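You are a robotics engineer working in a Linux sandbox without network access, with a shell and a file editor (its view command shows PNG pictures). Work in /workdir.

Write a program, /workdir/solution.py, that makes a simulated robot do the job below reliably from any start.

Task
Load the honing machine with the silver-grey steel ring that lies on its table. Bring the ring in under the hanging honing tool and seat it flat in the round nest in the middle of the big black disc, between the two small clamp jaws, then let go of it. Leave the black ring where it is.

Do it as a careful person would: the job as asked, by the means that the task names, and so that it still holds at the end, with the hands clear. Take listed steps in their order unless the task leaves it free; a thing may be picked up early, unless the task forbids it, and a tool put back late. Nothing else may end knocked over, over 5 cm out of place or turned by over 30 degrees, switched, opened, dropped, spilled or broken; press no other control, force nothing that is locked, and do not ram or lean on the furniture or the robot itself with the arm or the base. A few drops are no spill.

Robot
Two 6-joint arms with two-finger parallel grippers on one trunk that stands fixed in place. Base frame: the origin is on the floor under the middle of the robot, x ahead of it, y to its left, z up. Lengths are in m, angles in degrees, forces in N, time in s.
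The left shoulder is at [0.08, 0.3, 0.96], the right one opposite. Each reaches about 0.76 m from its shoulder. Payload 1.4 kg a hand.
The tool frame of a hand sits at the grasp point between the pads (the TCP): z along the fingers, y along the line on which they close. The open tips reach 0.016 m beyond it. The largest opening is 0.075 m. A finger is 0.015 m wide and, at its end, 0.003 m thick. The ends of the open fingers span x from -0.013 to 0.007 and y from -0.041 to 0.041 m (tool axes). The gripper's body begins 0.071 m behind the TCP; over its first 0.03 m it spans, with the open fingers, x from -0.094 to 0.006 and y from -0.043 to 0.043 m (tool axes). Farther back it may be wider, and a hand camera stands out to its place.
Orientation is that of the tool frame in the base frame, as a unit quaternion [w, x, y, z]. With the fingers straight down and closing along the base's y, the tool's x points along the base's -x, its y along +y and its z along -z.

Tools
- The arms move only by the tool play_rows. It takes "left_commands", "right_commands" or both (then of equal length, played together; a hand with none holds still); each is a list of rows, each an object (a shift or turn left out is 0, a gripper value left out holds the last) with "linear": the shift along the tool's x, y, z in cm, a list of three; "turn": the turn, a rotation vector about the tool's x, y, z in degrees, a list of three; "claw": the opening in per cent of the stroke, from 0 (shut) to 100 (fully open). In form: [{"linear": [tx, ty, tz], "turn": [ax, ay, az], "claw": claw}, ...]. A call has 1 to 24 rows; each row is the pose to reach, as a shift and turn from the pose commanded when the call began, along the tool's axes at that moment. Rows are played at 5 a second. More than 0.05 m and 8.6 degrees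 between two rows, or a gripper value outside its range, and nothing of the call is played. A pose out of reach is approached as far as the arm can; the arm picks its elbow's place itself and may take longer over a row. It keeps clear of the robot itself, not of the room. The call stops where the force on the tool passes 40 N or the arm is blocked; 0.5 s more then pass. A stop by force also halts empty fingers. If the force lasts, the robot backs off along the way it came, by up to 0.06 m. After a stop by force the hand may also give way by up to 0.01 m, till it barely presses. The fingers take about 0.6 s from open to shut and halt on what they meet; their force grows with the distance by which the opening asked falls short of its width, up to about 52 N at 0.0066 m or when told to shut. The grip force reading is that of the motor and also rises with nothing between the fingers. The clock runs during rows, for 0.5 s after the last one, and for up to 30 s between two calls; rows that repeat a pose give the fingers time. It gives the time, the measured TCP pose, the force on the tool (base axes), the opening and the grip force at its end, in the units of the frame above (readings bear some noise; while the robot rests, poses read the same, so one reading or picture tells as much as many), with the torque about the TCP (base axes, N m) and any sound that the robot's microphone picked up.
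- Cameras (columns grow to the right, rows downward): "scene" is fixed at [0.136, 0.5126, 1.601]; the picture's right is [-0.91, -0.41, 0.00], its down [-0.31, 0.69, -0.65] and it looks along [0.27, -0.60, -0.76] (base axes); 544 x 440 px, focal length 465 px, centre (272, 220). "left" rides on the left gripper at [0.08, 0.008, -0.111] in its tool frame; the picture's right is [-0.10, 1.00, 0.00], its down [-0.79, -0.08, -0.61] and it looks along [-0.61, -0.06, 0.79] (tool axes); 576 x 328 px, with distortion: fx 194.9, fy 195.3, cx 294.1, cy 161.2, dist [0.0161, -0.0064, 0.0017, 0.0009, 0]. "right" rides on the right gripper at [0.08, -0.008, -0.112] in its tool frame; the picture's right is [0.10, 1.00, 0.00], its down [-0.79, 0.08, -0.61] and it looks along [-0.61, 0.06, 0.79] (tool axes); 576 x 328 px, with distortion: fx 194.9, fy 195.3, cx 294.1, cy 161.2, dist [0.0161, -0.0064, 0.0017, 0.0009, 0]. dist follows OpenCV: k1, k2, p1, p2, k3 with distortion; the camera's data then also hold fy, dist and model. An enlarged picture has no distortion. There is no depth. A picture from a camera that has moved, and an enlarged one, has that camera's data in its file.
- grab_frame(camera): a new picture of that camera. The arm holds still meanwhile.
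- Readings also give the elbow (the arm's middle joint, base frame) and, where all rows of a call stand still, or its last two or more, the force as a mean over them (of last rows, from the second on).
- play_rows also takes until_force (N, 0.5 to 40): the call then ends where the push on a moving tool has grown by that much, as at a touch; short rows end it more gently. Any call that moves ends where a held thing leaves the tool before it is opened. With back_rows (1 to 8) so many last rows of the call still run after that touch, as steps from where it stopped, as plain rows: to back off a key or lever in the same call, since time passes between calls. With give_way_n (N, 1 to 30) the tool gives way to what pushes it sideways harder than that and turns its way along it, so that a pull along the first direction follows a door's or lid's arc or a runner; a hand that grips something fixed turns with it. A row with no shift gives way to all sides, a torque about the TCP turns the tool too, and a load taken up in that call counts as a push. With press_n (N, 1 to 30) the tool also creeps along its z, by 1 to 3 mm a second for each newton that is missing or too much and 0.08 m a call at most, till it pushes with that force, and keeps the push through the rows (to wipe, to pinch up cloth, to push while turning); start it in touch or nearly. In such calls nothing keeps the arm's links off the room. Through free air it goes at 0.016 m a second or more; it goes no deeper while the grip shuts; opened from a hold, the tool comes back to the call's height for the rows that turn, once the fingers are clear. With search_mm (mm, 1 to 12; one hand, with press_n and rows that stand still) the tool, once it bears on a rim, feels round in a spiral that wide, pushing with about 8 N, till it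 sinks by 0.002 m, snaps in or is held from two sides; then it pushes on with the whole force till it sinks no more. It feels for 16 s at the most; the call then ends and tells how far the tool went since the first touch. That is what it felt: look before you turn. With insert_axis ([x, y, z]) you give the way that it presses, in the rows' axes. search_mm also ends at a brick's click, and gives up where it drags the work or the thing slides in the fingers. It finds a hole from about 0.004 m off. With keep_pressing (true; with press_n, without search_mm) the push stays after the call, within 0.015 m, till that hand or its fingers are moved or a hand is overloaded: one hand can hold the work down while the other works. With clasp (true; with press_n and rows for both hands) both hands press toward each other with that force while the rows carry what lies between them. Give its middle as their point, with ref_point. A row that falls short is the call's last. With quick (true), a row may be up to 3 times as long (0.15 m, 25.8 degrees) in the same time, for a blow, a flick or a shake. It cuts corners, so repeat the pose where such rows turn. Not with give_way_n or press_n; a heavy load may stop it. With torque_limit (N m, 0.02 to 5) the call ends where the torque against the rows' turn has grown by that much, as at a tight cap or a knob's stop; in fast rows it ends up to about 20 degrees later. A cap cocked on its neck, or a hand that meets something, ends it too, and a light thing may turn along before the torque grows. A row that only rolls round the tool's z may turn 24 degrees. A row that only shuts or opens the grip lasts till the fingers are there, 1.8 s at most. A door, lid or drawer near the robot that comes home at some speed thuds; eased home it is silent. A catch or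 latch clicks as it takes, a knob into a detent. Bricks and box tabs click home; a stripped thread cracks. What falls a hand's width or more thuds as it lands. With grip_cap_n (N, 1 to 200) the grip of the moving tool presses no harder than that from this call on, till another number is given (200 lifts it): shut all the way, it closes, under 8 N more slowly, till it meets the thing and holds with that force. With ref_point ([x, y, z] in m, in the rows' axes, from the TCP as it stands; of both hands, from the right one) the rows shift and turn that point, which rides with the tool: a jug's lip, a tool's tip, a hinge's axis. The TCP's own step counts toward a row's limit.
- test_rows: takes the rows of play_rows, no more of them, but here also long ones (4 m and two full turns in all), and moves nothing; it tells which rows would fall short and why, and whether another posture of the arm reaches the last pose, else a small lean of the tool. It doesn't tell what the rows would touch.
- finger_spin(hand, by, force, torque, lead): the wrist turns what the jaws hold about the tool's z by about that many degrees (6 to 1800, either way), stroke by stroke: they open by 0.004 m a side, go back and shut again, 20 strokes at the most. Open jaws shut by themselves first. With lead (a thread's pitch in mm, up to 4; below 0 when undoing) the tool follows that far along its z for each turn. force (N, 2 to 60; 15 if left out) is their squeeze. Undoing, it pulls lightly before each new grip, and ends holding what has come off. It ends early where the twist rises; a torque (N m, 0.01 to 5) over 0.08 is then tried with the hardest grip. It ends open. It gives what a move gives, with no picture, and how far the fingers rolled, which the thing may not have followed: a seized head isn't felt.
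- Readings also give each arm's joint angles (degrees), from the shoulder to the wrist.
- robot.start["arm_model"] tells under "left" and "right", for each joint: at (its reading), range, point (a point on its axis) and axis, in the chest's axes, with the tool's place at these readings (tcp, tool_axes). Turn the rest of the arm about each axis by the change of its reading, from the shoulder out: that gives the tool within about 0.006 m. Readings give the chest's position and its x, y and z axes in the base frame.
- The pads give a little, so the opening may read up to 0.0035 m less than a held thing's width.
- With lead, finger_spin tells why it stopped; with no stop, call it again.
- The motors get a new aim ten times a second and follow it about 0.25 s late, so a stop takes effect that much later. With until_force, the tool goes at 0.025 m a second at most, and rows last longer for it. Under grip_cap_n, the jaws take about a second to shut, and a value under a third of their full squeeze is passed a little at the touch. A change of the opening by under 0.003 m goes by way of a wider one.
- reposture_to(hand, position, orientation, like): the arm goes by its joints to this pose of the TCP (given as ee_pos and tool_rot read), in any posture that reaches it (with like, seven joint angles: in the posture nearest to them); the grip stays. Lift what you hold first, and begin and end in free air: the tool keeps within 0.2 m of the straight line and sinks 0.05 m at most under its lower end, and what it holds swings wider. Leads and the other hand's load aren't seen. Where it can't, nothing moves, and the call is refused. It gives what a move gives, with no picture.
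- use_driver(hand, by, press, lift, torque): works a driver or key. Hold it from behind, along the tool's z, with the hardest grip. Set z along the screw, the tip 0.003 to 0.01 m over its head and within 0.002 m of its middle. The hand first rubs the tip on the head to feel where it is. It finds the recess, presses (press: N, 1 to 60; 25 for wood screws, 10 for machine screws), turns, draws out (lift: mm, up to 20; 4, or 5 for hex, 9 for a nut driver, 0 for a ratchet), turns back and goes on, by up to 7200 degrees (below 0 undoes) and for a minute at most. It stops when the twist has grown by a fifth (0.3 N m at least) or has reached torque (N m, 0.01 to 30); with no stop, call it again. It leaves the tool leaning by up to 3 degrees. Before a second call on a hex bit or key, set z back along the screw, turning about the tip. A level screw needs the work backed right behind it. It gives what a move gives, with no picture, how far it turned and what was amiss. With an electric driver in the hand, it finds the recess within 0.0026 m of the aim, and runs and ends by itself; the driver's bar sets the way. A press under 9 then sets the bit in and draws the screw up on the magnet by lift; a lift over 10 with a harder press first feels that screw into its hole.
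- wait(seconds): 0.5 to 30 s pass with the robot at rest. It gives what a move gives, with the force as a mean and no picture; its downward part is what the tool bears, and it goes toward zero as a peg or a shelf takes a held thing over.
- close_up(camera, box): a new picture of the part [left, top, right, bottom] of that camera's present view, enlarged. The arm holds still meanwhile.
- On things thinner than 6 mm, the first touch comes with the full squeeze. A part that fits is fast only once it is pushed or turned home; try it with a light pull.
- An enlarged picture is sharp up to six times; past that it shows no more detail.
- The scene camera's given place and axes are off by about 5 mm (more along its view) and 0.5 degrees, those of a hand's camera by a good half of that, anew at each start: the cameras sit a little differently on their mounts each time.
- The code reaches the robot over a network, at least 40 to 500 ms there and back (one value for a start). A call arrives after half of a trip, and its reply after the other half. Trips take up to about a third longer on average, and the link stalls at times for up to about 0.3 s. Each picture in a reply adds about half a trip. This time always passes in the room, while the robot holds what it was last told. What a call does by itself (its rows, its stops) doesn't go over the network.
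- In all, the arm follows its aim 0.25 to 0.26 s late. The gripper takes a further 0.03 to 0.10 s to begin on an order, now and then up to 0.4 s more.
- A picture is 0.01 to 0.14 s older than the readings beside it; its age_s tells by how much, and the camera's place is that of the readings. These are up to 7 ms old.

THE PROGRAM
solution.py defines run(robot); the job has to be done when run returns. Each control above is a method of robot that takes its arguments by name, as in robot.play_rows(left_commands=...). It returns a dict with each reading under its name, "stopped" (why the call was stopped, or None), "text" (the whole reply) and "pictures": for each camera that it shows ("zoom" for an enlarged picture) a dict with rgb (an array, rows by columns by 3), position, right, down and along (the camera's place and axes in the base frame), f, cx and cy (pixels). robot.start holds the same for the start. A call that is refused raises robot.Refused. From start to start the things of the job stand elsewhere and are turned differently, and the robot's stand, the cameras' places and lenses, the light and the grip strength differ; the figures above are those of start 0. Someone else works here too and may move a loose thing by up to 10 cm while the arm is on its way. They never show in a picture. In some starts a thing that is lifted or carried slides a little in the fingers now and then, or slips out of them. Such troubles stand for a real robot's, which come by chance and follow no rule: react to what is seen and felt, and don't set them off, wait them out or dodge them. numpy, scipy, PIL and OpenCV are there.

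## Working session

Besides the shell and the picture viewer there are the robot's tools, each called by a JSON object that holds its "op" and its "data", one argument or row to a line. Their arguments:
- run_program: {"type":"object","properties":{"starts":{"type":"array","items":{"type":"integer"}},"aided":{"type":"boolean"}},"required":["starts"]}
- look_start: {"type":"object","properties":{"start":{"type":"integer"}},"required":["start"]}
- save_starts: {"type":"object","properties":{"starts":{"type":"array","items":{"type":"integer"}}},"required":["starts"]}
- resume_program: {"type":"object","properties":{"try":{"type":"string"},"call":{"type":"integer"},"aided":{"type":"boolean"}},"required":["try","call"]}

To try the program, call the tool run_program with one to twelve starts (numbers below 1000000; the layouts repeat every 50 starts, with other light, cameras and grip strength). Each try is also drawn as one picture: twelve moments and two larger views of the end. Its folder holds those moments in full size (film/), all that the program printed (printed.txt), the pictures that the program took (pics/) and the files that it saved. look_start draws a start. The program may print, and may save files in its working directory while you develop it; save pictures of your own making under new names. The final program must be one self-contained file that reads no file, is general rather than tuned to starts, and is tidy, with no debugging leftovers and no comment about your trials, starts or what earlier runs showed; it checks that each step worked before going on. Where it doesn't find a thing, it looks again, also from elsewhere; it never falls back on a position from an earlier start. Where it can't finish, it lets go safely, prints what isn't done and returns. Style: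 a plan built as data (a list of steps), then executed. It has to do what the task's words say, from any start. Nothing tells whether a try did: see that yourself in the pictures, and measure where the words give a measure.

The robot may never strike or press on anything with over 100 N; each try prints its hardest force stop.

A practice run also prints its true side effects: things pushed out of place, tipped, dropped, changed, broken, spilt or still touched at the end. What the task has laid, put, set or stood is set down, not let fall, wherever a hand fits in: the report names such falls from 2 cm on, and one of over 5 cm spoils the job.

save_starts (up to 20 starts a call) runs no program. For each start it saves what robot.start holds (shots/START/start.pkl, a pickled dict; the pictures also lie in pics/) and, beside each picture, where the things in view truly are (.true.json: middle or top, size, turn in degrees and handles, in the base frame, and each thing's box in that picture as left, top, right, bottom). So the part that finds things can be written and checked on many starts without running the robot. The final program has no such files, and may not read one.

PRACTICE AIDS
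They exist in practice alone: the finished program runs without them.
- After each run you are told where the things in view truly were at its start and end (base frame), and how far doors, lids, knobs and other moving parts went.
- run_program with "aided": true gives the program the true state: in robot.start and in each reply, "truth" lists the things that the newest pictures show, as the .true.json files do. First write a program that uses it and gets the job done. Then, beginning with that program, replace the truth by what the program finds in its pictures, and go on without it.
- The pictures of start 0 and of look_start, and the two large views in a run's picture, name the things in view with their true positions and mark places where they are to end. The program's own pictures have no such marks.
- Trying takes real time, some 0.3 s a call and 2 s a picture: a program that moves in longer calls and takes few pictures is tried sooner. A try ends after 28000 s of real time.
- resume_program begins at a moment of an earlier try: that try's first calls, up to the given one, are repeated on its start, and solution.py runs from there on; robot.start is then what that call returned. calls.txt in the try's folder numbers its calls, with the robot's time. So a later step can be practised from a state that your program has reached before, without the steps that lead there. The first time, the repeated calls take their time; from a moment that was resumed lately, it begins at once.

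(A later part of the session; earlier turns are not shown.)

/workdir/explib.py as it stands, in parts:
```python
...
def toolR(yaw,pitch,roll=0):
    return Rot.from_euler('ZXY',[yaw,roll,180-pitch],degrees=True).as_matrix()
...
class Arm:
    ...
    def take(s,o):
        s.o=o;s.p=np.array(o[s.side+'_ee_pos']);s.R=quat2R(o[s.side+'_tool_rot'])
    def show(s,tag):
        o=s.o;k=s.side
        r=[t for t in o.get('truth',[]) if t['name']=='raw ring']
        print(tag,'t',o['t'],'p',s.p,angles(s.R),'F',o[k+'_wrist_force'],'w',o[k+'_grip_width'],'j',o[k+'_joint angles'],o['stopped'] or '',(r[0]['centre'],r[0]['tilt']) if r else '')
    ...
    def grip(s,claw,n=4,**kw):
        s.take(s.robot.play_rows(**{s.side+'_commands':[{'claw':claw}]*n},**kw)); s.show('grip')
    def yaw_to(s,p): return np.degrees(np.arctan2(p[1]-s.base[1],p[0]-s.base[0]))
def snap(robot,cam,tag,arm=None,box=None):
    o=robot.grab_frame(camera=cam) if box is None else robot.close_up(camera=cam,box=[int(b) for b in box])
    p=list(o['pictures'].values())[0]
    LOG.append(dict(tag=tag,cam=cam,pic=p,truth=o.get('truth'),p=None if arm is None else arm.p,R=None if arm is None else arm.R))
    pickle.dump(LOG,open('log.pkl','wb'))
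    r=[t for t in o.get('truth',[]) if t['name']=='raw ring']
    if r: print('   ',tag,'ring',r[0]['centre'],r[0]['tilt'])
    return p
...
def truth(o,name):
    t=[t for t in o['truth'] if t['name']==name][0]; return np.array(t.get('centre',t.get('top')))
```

{"op": "run_program", "data": {
  "starts": [16],
  "aided": true
}}

```text
start 16: the program ran to its end; ended at 31 s after 36 calls; force stops 0; side effects: raw ring is still touched; picture: runs/006_start16/film.png
truly, at the start (base frame, m): raw ring middle [0.525, -0.048, 0.871], turned -160.0 degrees; honing nest top [0.73, 0.02, 0.89], turned -90.0 degrees; master ring middle [0.56, 0.165, 0.871], turned -90.0 degrees; clamp jaw middle [0.73, 0.089, 0.909], slid to -0.0 (shut 0.0, open 0.022); clamp jaw middle [0.73, -0.049, 0.909], slid to -0.0 (shut 0.0, open 0.022)
truly, at the end (base frame, m): raw ring middle [0.724, 0.024, 0.921], turned -146.0 degrees; honing nest top [0.73, 0.02, 0.89], turned -90.0 degrees; clamp jaw middle [0.73, 0.089, 0.909], slid to -0.0 (shut 0.0, open 0.022); clamp jaw middle [0.73, -0.049, 0.909], slid to -0.0 (shut 0.0, open 0.022); master ring middle [0.56, 0.165, 0.871], turned -90.0 degrees; honing mandrel middle [0.73, 0.02, 1.196], turned to 0.0 degrees (shut 0.0, open 360.0)
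truly, parts that move: clamp jaw slides from 0 (shut) to 22 (open) mm: -0 at the start, -0 to -0 on the way, -0 at the end; honing mandrel turns from 0 (shut) to 360 (open) degrees: 0 at the start, 0 to 0 on the way, 0 at the end
-20.6, 89.8, 0.0]  ([0.525, -0.048, 0.871], 0)
at [ 1.1 -0.7  1. ] t 13.8 p [ 0.5221 -0.0457  0.886 ] [-36.9  63.1  -0.1] F [-0.6, 0.9, 1.7] w 0.0749 j [36.8, 35.5, 0.0, 102.2, -20.9, 90.0, 0.0]  ([0.525, -0.048, 0.871], 0)
at [ 0.1  0.  -0.7] t 14.7 p [ 0.5211 -0.045   0.8843] [-36.9  62.9   0. ] F [0.2, -0.1, 1.8] w 0.0749 j [36.8, 35.5, 0.0, 102.5, -21.0, 89.9, 0.0]  ([0.525, -0.048, 0.871], 0)
    at ring [0.525, -0.048, 0.871] 0
    ats ring [0.525, -0.048, 0.871] 0
grip t 16.7 p [ 0.5205 -0.0447  0.8832] [-36.7  63.2  -0. ] F [-0.2, 0.6, 1.9] w 0.06 j [36.8, 35.5, 0.0, 103.0, -21.7, 90.1, 0.0]  ([0.525, -0.047, 0.871], 0)
lift [-14.7  12.3 -53.4] t 18.8 p [ 0.5063 -0.0327  0.8916] [-36.7  54.5   0. ] F [-1.3, 2.1, -7.3] w 0.0596 j [36.7, 32.6, 0.0, 98.5, -5.6, 90.1, 0.0]  ([0.509, -0.035, 0.876], 7)
lift [-4.7  2.7 -0.9] t 20.6 p [ 0.5163 -0.0423  0.9441] [-36.7  62.4   0.1] F [6.6, -3.3, -4.7] w 0.0596 j [36.9, 28.3, 0.0, 98.3, -9.0, 90.2, 0.0]  ([0.521, -0.044, 0.929], 1)
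lift [-2.8  2.2  1.9] t 21.5 p [ 0.5182 -0.0428  0.9469] [-36.8  62.8   0.2] F [-2.0, 1.1, -4.6] w 0.0596 j [36.9, 28.4, 0.0, 97.9, -9.1, 90.2, -0.1]  ([0.523, -0.045, 0.932], 2)
    lift ring [0.523, -0.045, 0.932] 2
    liftz ring [0.524, -0.046, 0.934] 2
before [ 4.4 -9.2 15.8] t 24.2 p [0.6421 0.0494 0.9558] [-22.8  64.7  -1.7] F [-6.3, 2.6, -6.2] w 0.0596 j [23.0, 40.3, 0.0, 77.9, -3.0, 89.5, 1.6]  ([0.647, 0.046, 0.943], 4)
before [ 0.2 -3.5  3.8] t 25.0 p [0.6379 0.0551 0.9438] [-22.5  63.2  -0.8] F [3.4, -2.1, -2.4] w 0.0596 j [22.9, 40.3, 0.0, 79.6, -3.1, 89.9, 0.8]  ([0.643, 0.051, 0.93], 2)
before [1.3 2.  0.9] t 25.9 p [0.639  0.0606 0.9409] [-22.6  63.    0. ] F [-3.5, 0.2, -2.4] w 0.0596 j [22.4, 40.3, 0.0, 80.1, -3.4, 89.8, -0.1]  ([0.644, 0.057, 0.928], 2)
    before ring [0.644, 0.057, 0.928] 2
    beforez ring [0.644, 0.057, 0.928] 2
over [-6.4  4.   2.9] t 29.0 p [0.719  0.0259 0.9379] [-22.7  63.    0.1] F [-4.8, 2.0, -3.9] w 0.0595 j [22.5, 72.9, 0.0, 19.8, 24.4, 89.8, -0.1]  ([0.724, 0.024, 0.923], 2)
over [-6.   3.7  0.9] t 29.8 p [0.7194 0.0256 0.9359] [-22.7  63.    0.1] F [-3.7, 1.5, -2.5] w 0.0595 j [22.6, 73.5, 0.0, 18.9, 24.7, 89.9, -0.1]  ([0.725, 0.024, 0.921], 2)
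over [-6.2  4.   0.9] t 30.7 p [0.7192 0.0259 0.9359] [-22.7  62.8   0.1] F [-3.2, 1.2, -2.9] w 0.0595 j [22.6, 73.5, 0.0, 18.8, 24.9, 89.8, -0.1]  ([0.724, 0.024, 0.921], 2)
    over ring [0.724, 0.024, 0.921] 2
    overz ring [0.724, 0.024, 0.921] 2
    overs ring [0.724, 0.024, 0.921] 2
```

```bash
cd /workdir; cut -c1-200 runs/006_start16/printed.txt | head -24; cat > mont.py <<'EOF'
import sys,pickle,numpy as np,cv2
from PIL import Image
def mont(ims,cols,fn,labels=None,W=576,H=None):
    H=H or max(i.shape[0] for i in ims)
    out=np.zeros(((len(ims)+cols-1)//cols*H,cols*W,3),'uint8')
    for k,im in enumerate(ims):
        im=np.ascontiguousarray(im[:H,:W]).copy()
        if labels: cv2.putText(im,str(labels[k]),(4,14),0,0.5,(255,255,0),1)
        out[k//cols*H:k//cols*H+im.shape[0],k%cols*W:k%cols*W+im.shape[1]]=im
    Image.fromarray(out).save(fn)
if __name__=='__main__':
    L=pickle.load(open(sys.argv[1]+'/log.pkl','rb'))
    if len(sys.argv)>2: L=[l for l in L if l['tag'] in sys.argv[2:]]
    ims=[(l['pic']['rgb'] if l['cam']=='scene' else l['pic']['rgb'][::-1,::-1]) for l in L]
    ims=[(255*(i/255.)**.8).astype('uint8') for i in ims]
    ims=[i if i.shape[0]<=328 else i[56:384] for i in ims]
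    mont(ims,3,'m1.png',[l['tag'] for l in L])
EOF
python3 mont.py runs/006_start16
```

```text
up [ 0.4 -0.8 -1.6] t 1.2 p [0.3978 0.2965 0.9732] [-0.2 14.6 -0.1] F [6.2, 1.0, 0.8] w 0.0749 j [0.5, 10.4, 0.0, 94.1, 60.9, 90.0, 0.3]  ([0.525, -0.048, 0.871], 0)
look [-7.9 34.3  1.5] t 3.9 p [0.4691 0.0223 1.0025] [-32.3  20.5   0.1] F [-1.2, 1.5, 0.4] w 0.0749 j [34.2, 54.2, 0.0, 18.9, 86.3, 90.7, 1.8]  ([0.525, -0.048, 0.871], 0)
    look ring [0.525, -0.048, 0.871] 0
pre [-0.9  2.5 -7.3] t 6.1 p [ 0.5041 -0.0305  0.9377] [-36.7  61.8  -0.2] F [4.2, -2.1, -0.1] w 0.0749 j [36.6, 25.7, 0.0, 103.4, -10.9, 89.9, 0.1]  ([0.525, -0.048, 0.871], 0)
pre [-2.   0.1 -5.3] t 7.0 p [ 0.503  -0.0329  0.9397] [-36.9  62.5  -0.1] F [5.3, -2.8, -1.6] w 0.0749 j [36.9, 25.5, 0.0, 103.8, -11.8, 90.0, 0.1]  ([0.525, -0.048, 0.871], 0)
pre [-1.   0.  -2.7] t 7.8 p [ 0.504  -0.033   0.9423] [-37.   62.6   0.1] F [0.1, 1.0, -2.1] w 0.0749 j [36.9, 25.4, 0.0, 103.4, -11.4, 89.9, -0.2]  ([0.525, -0.048, 0.871], 0)
    pre ring [0.525, -0.048, 0.871] 0
    prez ring [0.525, -0.048, 0.871] 0
pre2 [-1.   0.3 13.4] t 9.3 p [ 0.52   -0.0447  0.9234] [-36.9  63.8   0.2] F [-2.6, 2.2, 0.3] w 0.0749 j [36.9, 30.9, 0.0, 100.7, -15.4, 90.1, -0.1]  ([0.525, -0.048, 0.871], 0)
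pre2 [ 0.9 -0.9  0.9] t 10.2 p [ 0.5219 -0.0459  0.9109] [-36.7  63.4   0.2] F [-2.4, 1.7, 1.4] w 0.0749 j [36.9, 32.6, 0.0, 100.7, -16.7, 90.1, -0.1]  ([0.525, -0.048, 0.871], 0)
pre2 [ 1.2 -1.1  1.3] t 11.0 p [ 0.5222 -0.0461  0.9113] [-37.1  63.5  -0.1] F [-4.4, 1.8, -0.4] w 0.0749 j [36.7, 32.6, 0.0, 100.6, -16.7, 89.5, -0.1]  ([0.525, -0.048, 0.871], 0)
    pre2 ring [0.525, -0.048, 0.871] 0
    pre2z ring [0.525, -0.048, 0.871] 0
    pre2s ring [0.525, -0.048, 0.871] 0
at [ 1.2 -2.2  3.8] t 12.9 p [ 0.5222 -0.0472  0.8888] [-37.1  63.3  -0.2] F [-0.2, 0.7, 0.7] w 0.0749 j [36.8, 35.4, 0.0, 101.9, -20.6, 89.8, 0.0]  ([0.525, -0.048, 0.871], 0)
at [ 1.1 -0.7  1. ] t 13.8 p [ 0.5221 -0.0457  0.886 ] [-36.9  63.1  -0.1] F [-0.6, 0.9, 1.7] w 0.0749 j [36.8, 35.5, 0.0, 102.2, -20.9, 90.0, 0.0]  ([0.525, -0.048, 0.871], 0)
at [ 0.1  0.  -0.7] t 14.7 p [ 0.5211 -0.045   0.8843] [-36.9  62.9   0. ] F [0.2, -0.1, 1.8] w 0.0749 j [36.8, 35.5, 0.0, 102.5, -21.0, 89.9, 0.0]  ([0.525, -0.048, 0.871], 0)
    at ring [0.525, -0.048, 0.871] 0
    ats ring [0.525, -0.048, 0.871] 0
grip t 16.7 p [ 0.5205 -0.0447  0.8832] [-36.7  63.2  -0. ] F [-0.2, 0.6, 1.9] w 0.06 j [36.8, 35.5, 0.0, 103.0, -21.7, 90.1, 0.0]  ([0.525, -0.047, 0.871], 0)
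lift [-14.7  12.3 -53.4] t 18.8 p [ 0.5063 -0.0327  0.8916] [-36.7  54.5   0. ] F [-1.3, 2.1, -7.3] w 0.0596 j [36.7, 32.6, 0.0, 98.5, -5.6, 90.1, 0.0]  ([0.509, -0.035, 0.876], 7)
lift [-4.7  2.7 -0.9] t 20.6 p [ 0.5163 -0.0423  0.9441] [-36.7  62.4   0.1] F [6.6, -3.3, -4.7] w 0.0596 j [36.9, 28.3, 0.0, 98.3, -9.0, 90.2, 0.0]  ([0.521, -0.044, 0.929], 1)
lift [-2.8  2.2  1.9] t 21.5 p [ 0.5182 -0.0428  0.9469] [-36.8  62.8   0.2] F [-2.0, 1.1, -4.6] w 0.0596 j [36.9, 28.4, 0.0, 97.9, -9.1, 90.2, -0.1]  ([0.523, -0.045, 0.932], 2)
    lift ring [0.523, -0.045, 0.932] 2
```

View /workdir/m1.png

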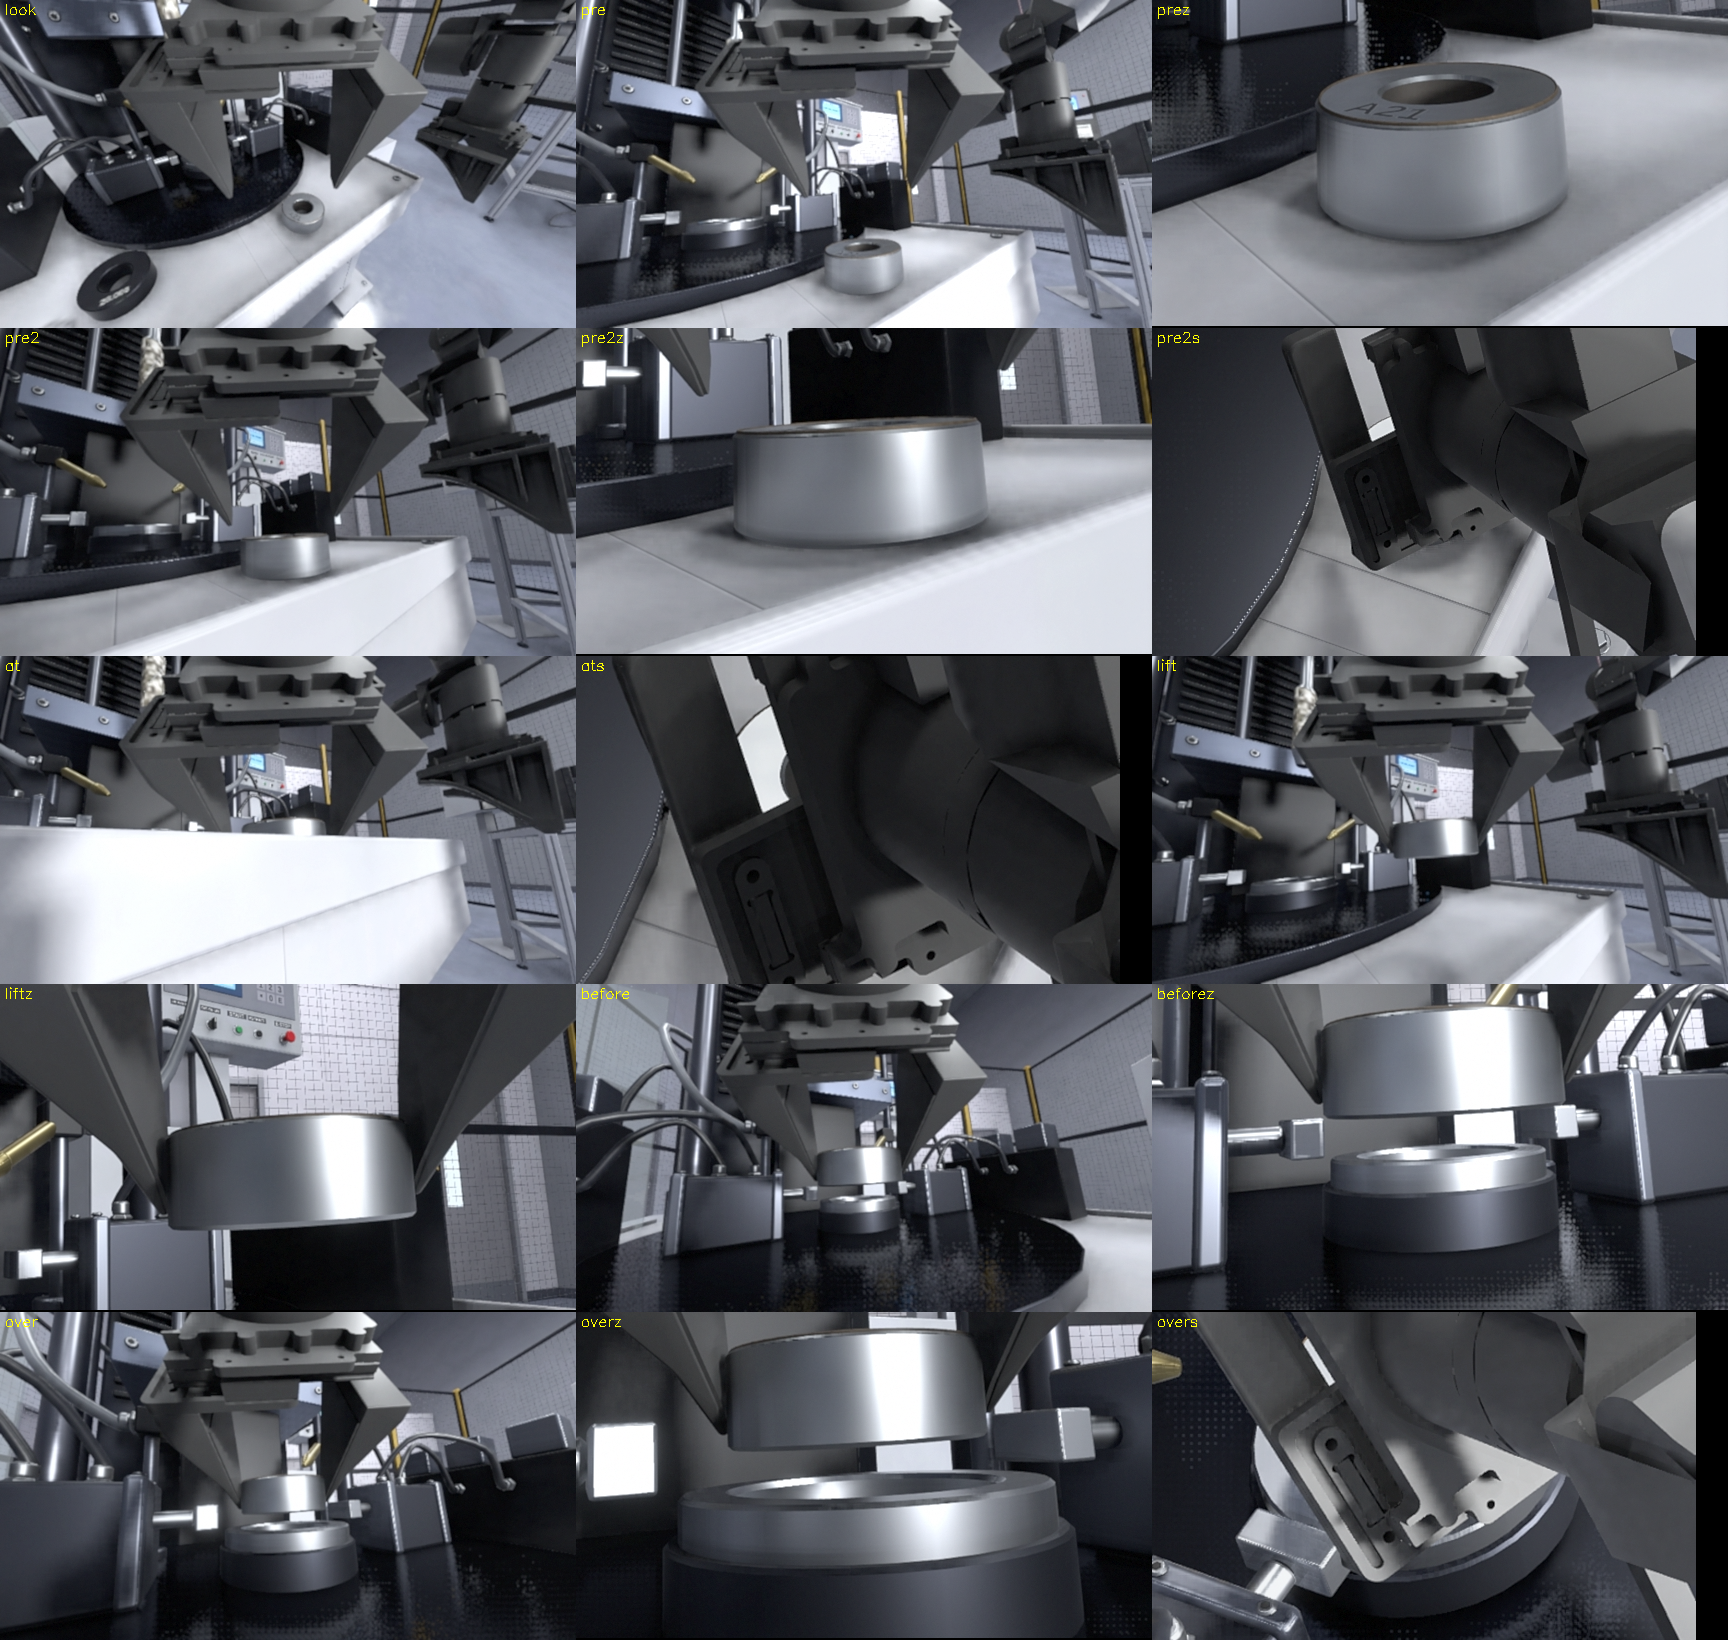

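View /workdir/runs/006_start16/film.png

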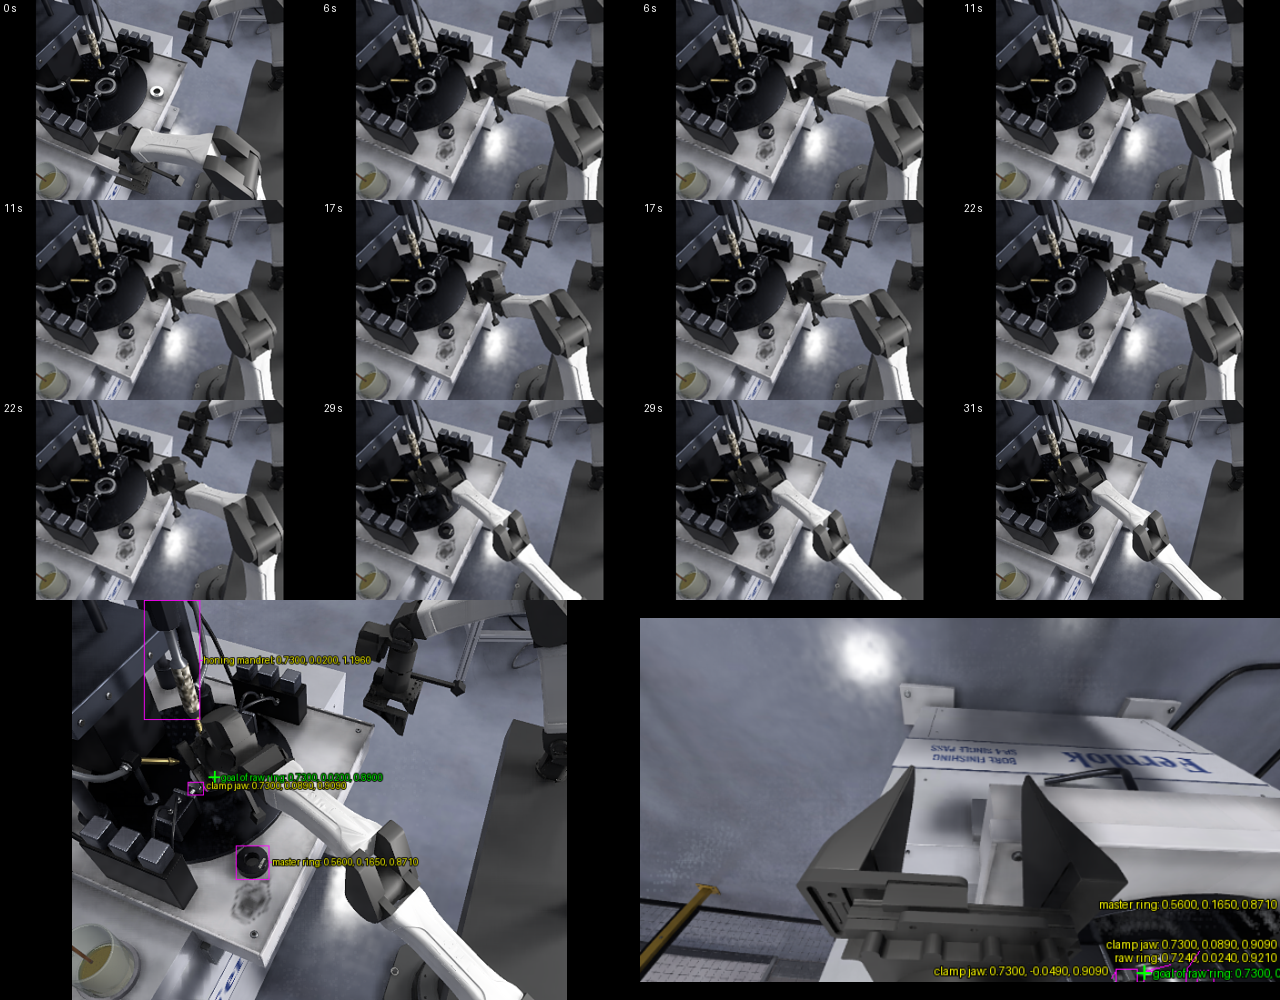

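```bash
cd /workdir; cat > kin.py <<'EOF'
J6=[0,1,3,4,5,6]
class Kin:
    def __init__(s,start,side):
        m=start['arm_model'][side]; c=np.array(start['chest position'])
        s.at=np.array(m['at'])[J6]; s.pt=np.array(m['point'])[J6]+c; s.ax=np.array(m['axis'])[J6]; s.ax/=np.linalg.norm(s.ax,axis=1)[:,None]
        s.tcp=np.array(m['tcp'])+c; s.R0=Rot.from_matrix(np.array(m['tool_axes']).T).as_matrix(); s.rng=np.array(m['range'])[J6]
    def fk(s,q):
        R=np.eye(3);t=np.zeros(3);A=[];P=[]
        for i in range(6):
            A.append(R@s.ax[i]);P.append(R@s.pt[i]+t)
            Ri=Rot.from_rotvec(s.ax[i]*np.radians(q[i]-s.at[i])).as_matrix()
            t=t+R@(s.pt[i]-Ri@s.pt[i]);R=R@Ri
        p=R@s.tcp+t;A=np.array(A)
        return p,R@s.R0,np.vstack([np.cross(A,p-np.array(P)).T,A.T])
    def ik(s,p,R,q):
        q=np.array(q,float)
        for i in range(60):
            p0,R0,J=s.fk(q); e=np.r_[p-p0,0.1*Rot.from_matrix(R@R0.T).as_rotvec()];J=J*np.array([1,1,1,.1,.1,.1])[:,None]
            d=np.degrees(np.linalg.solve(J.T@J+1e-6*np.eye(6),J.T@e)); d*=min(1,10/max(abs(d).max(),1e-9)); q+=d; q[2]=max(q[2],19)
            if abs(d).max()<1e-3:break
        return q
DATA=[]
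class JArm(Arm):
    def __init__(s,robot,side):
        super().__init__(robot,side); s.k=Kin(robot.start,side); s.qc=s.k.at.copy(); s.load=0
    def q(s): return np.array(s.o[s.side+'_joint angles'])[J6]
    def cmd(s,q,hold=1,claw=None,tag='',step=0.025):
        p0,R0,_=s.k.fk(s.qc);p1,R1,_=s.k.fk(q)
        n=int(max(1,np.ceil(np.linalg.norm(p1-p0)/step),np.ceil(np.abs(q-s.qc).max()/5)));n=min(n,24-hold)
        rows=[]
        for i in range(1,n+1+hold):
            p,R,_=s.k.fk(s.qc+(q-s.qc)*min(i,n)/n)
            rows.append({'linear':(100*R0.T@(p-p0)).tolist(),'turn':Rot.from_matrix(R0.T@R).as_rotvec(degrees=True).tolist()})
            if claw is not None: rows[-1]['claw']=claw
        s.qc=np.array(q,float);s.take(s.robot.play_rows(**{s.side+'_commands':rows}));s.rec(tag)
    def rec(s,tag):
        r=[t for t in s.o.get('truth',[]) if t['name']=='raw ring']
        DATA.append(dict(tag=tag,qc=s.qc.copy(),q=s.q(),p=s.p,R=s.R,load=s.load,F=s.o[s.side+'_wrist_force'],t=s.o['t'],ring=r[0] if r else None,stopped=s.o['stopped']))
    def qm(s): return s.k.ik(s.p,s.R,s.q())
    def jgoto(s,p,R,n=3,**kw):
        qt=s.k.ik(p,R,s.q())
        for i in range(n): s.cmd(s.qc+qt-s.qm(),**kw)
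        s.show(kw.get('tag','')+str(np.round(1000*(s.p-p),1)))
EOF
cat > e2.py <<'EOF'
def run(robot):
    s=robot.start; sc=s['pictures']['scene']
    n=truth(s,'honing nest'); r=truth(s,'raw ring')
    side='left' if n[1]>0 else 'right'
    a=JArm(robot,side); a.rec('start')
    th=64
    a.jgoto(a.p+[0,0,0.09],toolR(0,30),n=1,tag='up')
    yaw=a.yaw_to(r); u=np.array([np.cos(np.radians(yaw)),np.sin(np.radians(yaw)),0])
    R=toolR(yaw,th)
    g=r+[0,0,0.017]-0.010*u
    a.jgoto(g+[0,0,0.10],R,tag='pre')
    def stairs(tag):
        q0=a.qc.copy()
        st=np.array([.3,.3,.3,.8,.8,.8])
        for k in [1,2,3,4,5,6,5,4,3,2,1,0,-1,-2,-3,-2,-1,0]:
            a.cmd(q0+st*k*np.array([1,-1,1,-1,1,1]),tag=tag)
        for i in range(3):
            a.take(robot.wait(seconds=1)); a.rec(tag+'wait')
    stairs('free')
    a.jgoto(g+[0,0,0.03],R,tag='pre2')
    a.jgoto(g,R,tag='at')
    a.grip(0);a.load=1
    a.jgoto(g+[0,0,0.08],R,n=4,tag='lift')
    snap(robot,side,'lift',a)
    stairs('load')
    pickle.dump((s,side,DATA),open('data.pkl','wb'))
EOF
cat explib.py kin.py e2.py > solution.py
```

```text
(no output)
```

{"op": "run_program", "data": {
  "starts": [16,0],
  "aided": true
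}}

```text
start 16: the program ran to its end; ended at 70 s after 58 calls; force stops 0; side effects: raw ring is still touched; picture: runs/007_start16/film.png
truly, at the start (base frame, m): raw ring middle [0.525, -0.048, 0.871], turned -160.0 degrees; honing nest top [0.73, 0.02, 0.89], turned -90.0 degrees; master ring middle [0.56, 0.165, 0.871], turned -90.0 degrees; clamp jaw middle [0.73, 0.089, 0.909], slid to -0.0 (shut 0.0, open 0.022); clamp jaw middle [0.73, -0.049, 0.909], slid to -0.0 (shut 0.0, open 0.022)
truly, at the end (base frame, m): raw ring middle [0.529, -0.048, 0.961], turned -160.0 degrees; honing nest top [0.73, 0.02, 0.89], turned -90.0 degrees; clamp jaw middle [0.73, -0.049, 0.909], slid to -0.0 (shut 0.0, open 0.022); master ring middle [0.56, 0.165, 0.871], turned -90.0 degrees; clamp jaw middle [0.73, 0.089, 0.909], slid to -0.0 (shut 0.0, open 0.022); honing mandrel middle [0.73, 0.02, 1.196], turned to 0.0 degrees (shut 0.0, open 360.0)
truly, parts that move: clamp jaw slides from 0 (shut) to 22 (open) mm: -0 at the start, -0 to -0 on the way, -0 at the end; honing mandrel turns from 0 (shut) to 360 (open) degrees: 0 at the start, 0 to 0 on the way, 0 at the end
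up[-0.3  0.1  0.3] t 2.2 p [0.3971 0.2974 0.9751] [-0.  29.4  0. ] F [2.8, 0.3, 0.2] w 0.0749 j [0.5, -3.1, 0.0, 110.9, 42.8, 90.2, 0.4]  ([0.525, -0.048, 0.871], 0)
pre[ 2.5 -1.7  2.8] t 8.2 p [ 0.5195 -0.0437  0.9908] [-36.9  64.8   0. ] F [-3.5, 2.6, -0.9] w 0.0749 j [36.8, 25.1, 0.0, 93.9, -3.7, 89.9, -0.1]  ([0.525, -0.048, 0.871], 0)
pre2[-1.3  1.4 -3.9] t 35.7 p [ 0.5157 -0.0406  0.9141] [-36.6  63.3  -0. ] F [-1.0, -0.2, 0.0] w 0.0749 j [36.8, 30.8, 0.0, 102.8, -16.8, 90.1, 0.1]  ([0.525, -0.048, 0.871], 0)
at[ 0.  -0.3 -0.1] t 39.1 p [ 0.517  -0.0423  0.8879] [-36.8  64.4  -0.1] F [-0.5, 0.1, 1.6] w 0.0749 j [36.8, 34.2, 0.0, 105.2, -23.7, 89.8, 0.0]  ([0.525, -0.048, 0.871], 0)
grip t 40.8 p [ 0.5165 -0.0428  0.887 ] [-37.3  64.2  -0.2] F [-0.6, 0.2, 2.1] w 0.0599 j [36.8, 34.2, 0.0, 105.2, -23.7, 89.5, -0.1]  ([0.525, -0.048, 0.871], 0)
lift[-0.2  0.5  1.2] t 46.0 p [ 0.5168 -0.0415  0.9692] [-36.8  64.2  -0.1] F [0.3, 0.7, -5.7] w 0.0599 j [36.8, 25.9, 0.0, 97.3, -7.4, 90.1, 0.1]  ([0.525, -0.046, 0.951], 1)
    lift ring [0.525, -0.046, 0.951] 1

start 0: the program ran to its end; ended at 65 s after 58 calls; force stops 0; side effects: none; picture: runs/007_start0/film.png
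truly, at the start (base frame, m): raw ring middle [0.416, -0.12, 0.871], turned -159.0 degrees; honing nest top [0.63, -0.03, 0.89], turned -90.0 degrees; master ring middle [0.46, 0.12, 0.871], turned -90.0 degrees; clamp jaw middle [0.63, -0.099, 0.909], slid to -0.0 (shut 0.0, open 0.022); clamp jaw middle [0.63, 0.039, 0.909], slid to -0.0 (shut 0.0, open 0.022)
truly, at the end (base frame, m): raw ring middle [0.416, -0.12, 0.871], turned -159.0 degrees; honing nest top [0.63, -0.03, 0.89], turned -90.0 degrees; clamp jaw middle [0.63, -0.099, 0.909], slid to -0.0 (shut 0.0, open 0.022); master ring middle [0.46, 0.12, 0.871], turned -90.0 degrees; clamp jaw middle [0.63, 0.039, 0.909], slid to -0.0 (shut 0.0, open 0.022); honing mandrel middle [0.63, -0.03, 1.196], turned to 0.0 degrees (shut 0.0, open 360.0)
truly, parts that move: clamp jaw slides from 0 (shut) to 22 (open) mm: -0 at the start, -0 to -0 on the way, -0 at the end; honing mandrel turns from 0 (shut) to 360 (open) degrees: 0 at the start, 0 to 0 on the way, 0 at the end
up[ 1.2 -0.6 -0.8] t 2.2 p [ 0.3983 -0.3014  0.9747] [ 0.1 29.5 -0. ] F [2.5, -1.2, 1.8] w 0.0751 j [-0.3, -2.9, 0.0, 110.8, 42.6, 89.9, -0.3]  ([0.416, -0.12, 0.871], 0)
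pre[-0.9 -0.3 -0.4] t 7.1 p [ 0.4062 -0.1248  0.9876] [26.8 64.   0.1] F [1.0, -0.5, 0.0] w 0.0751 j [26.9, -14.7, 0.0, 137.6, -6.9, 90.1, 0.1]  ([0.416, -0.12, 0.871], 0)
pre2[ 0.   0.1 -0.4] t 32.9 p [ 0.4071 -0.1244  0.9176] [26.8 64.3  0.3] F [-0.4, 0.0, 1.2] w 0.0751 j [26.8, -4.8, 0.0, 148.4, -27.9, 89.9, 0.2]  ([0.416, -0.12, 0.871], 0)
at[ 0.  -0.3 -0.5] t 36.0 p [ 0.4071 -0.1248  0.8875] [27.  64.3 -0.2] F [-0.5, -0.4, 2.9] w 0.0751 j [26.8, 1.9, 0.0, 151.7, -38.0, 90.0, -0.2]  ([0.416, -0.12, 0.871], 0)
grip t 37.8 p [ 0.4071 -0.1249  0.8874] [27.  64.3 -0.2] F [-2.0, 0.2, 1.3] w 0.0 j [26.8, 1.9, 0.0, 151.7, -37.9, 89.9, -0.2]  ([0.416, -0.12, 0.871], 0)
lift[-0.2 -0.1  0.2] t 42.7 p [ 0.4069 -0.1246  0.9682] [26.8 63.8 -0.1] F [0.7, -0.8, -2.7] w 0.0 j [26.9, -12.5, 0.0, 140.7, -11.9, 90.1, 0.0]  ([0.416, -0.12, 0.871], 0)
    lift ring [0.416, -0.12, 0.871] 0
```

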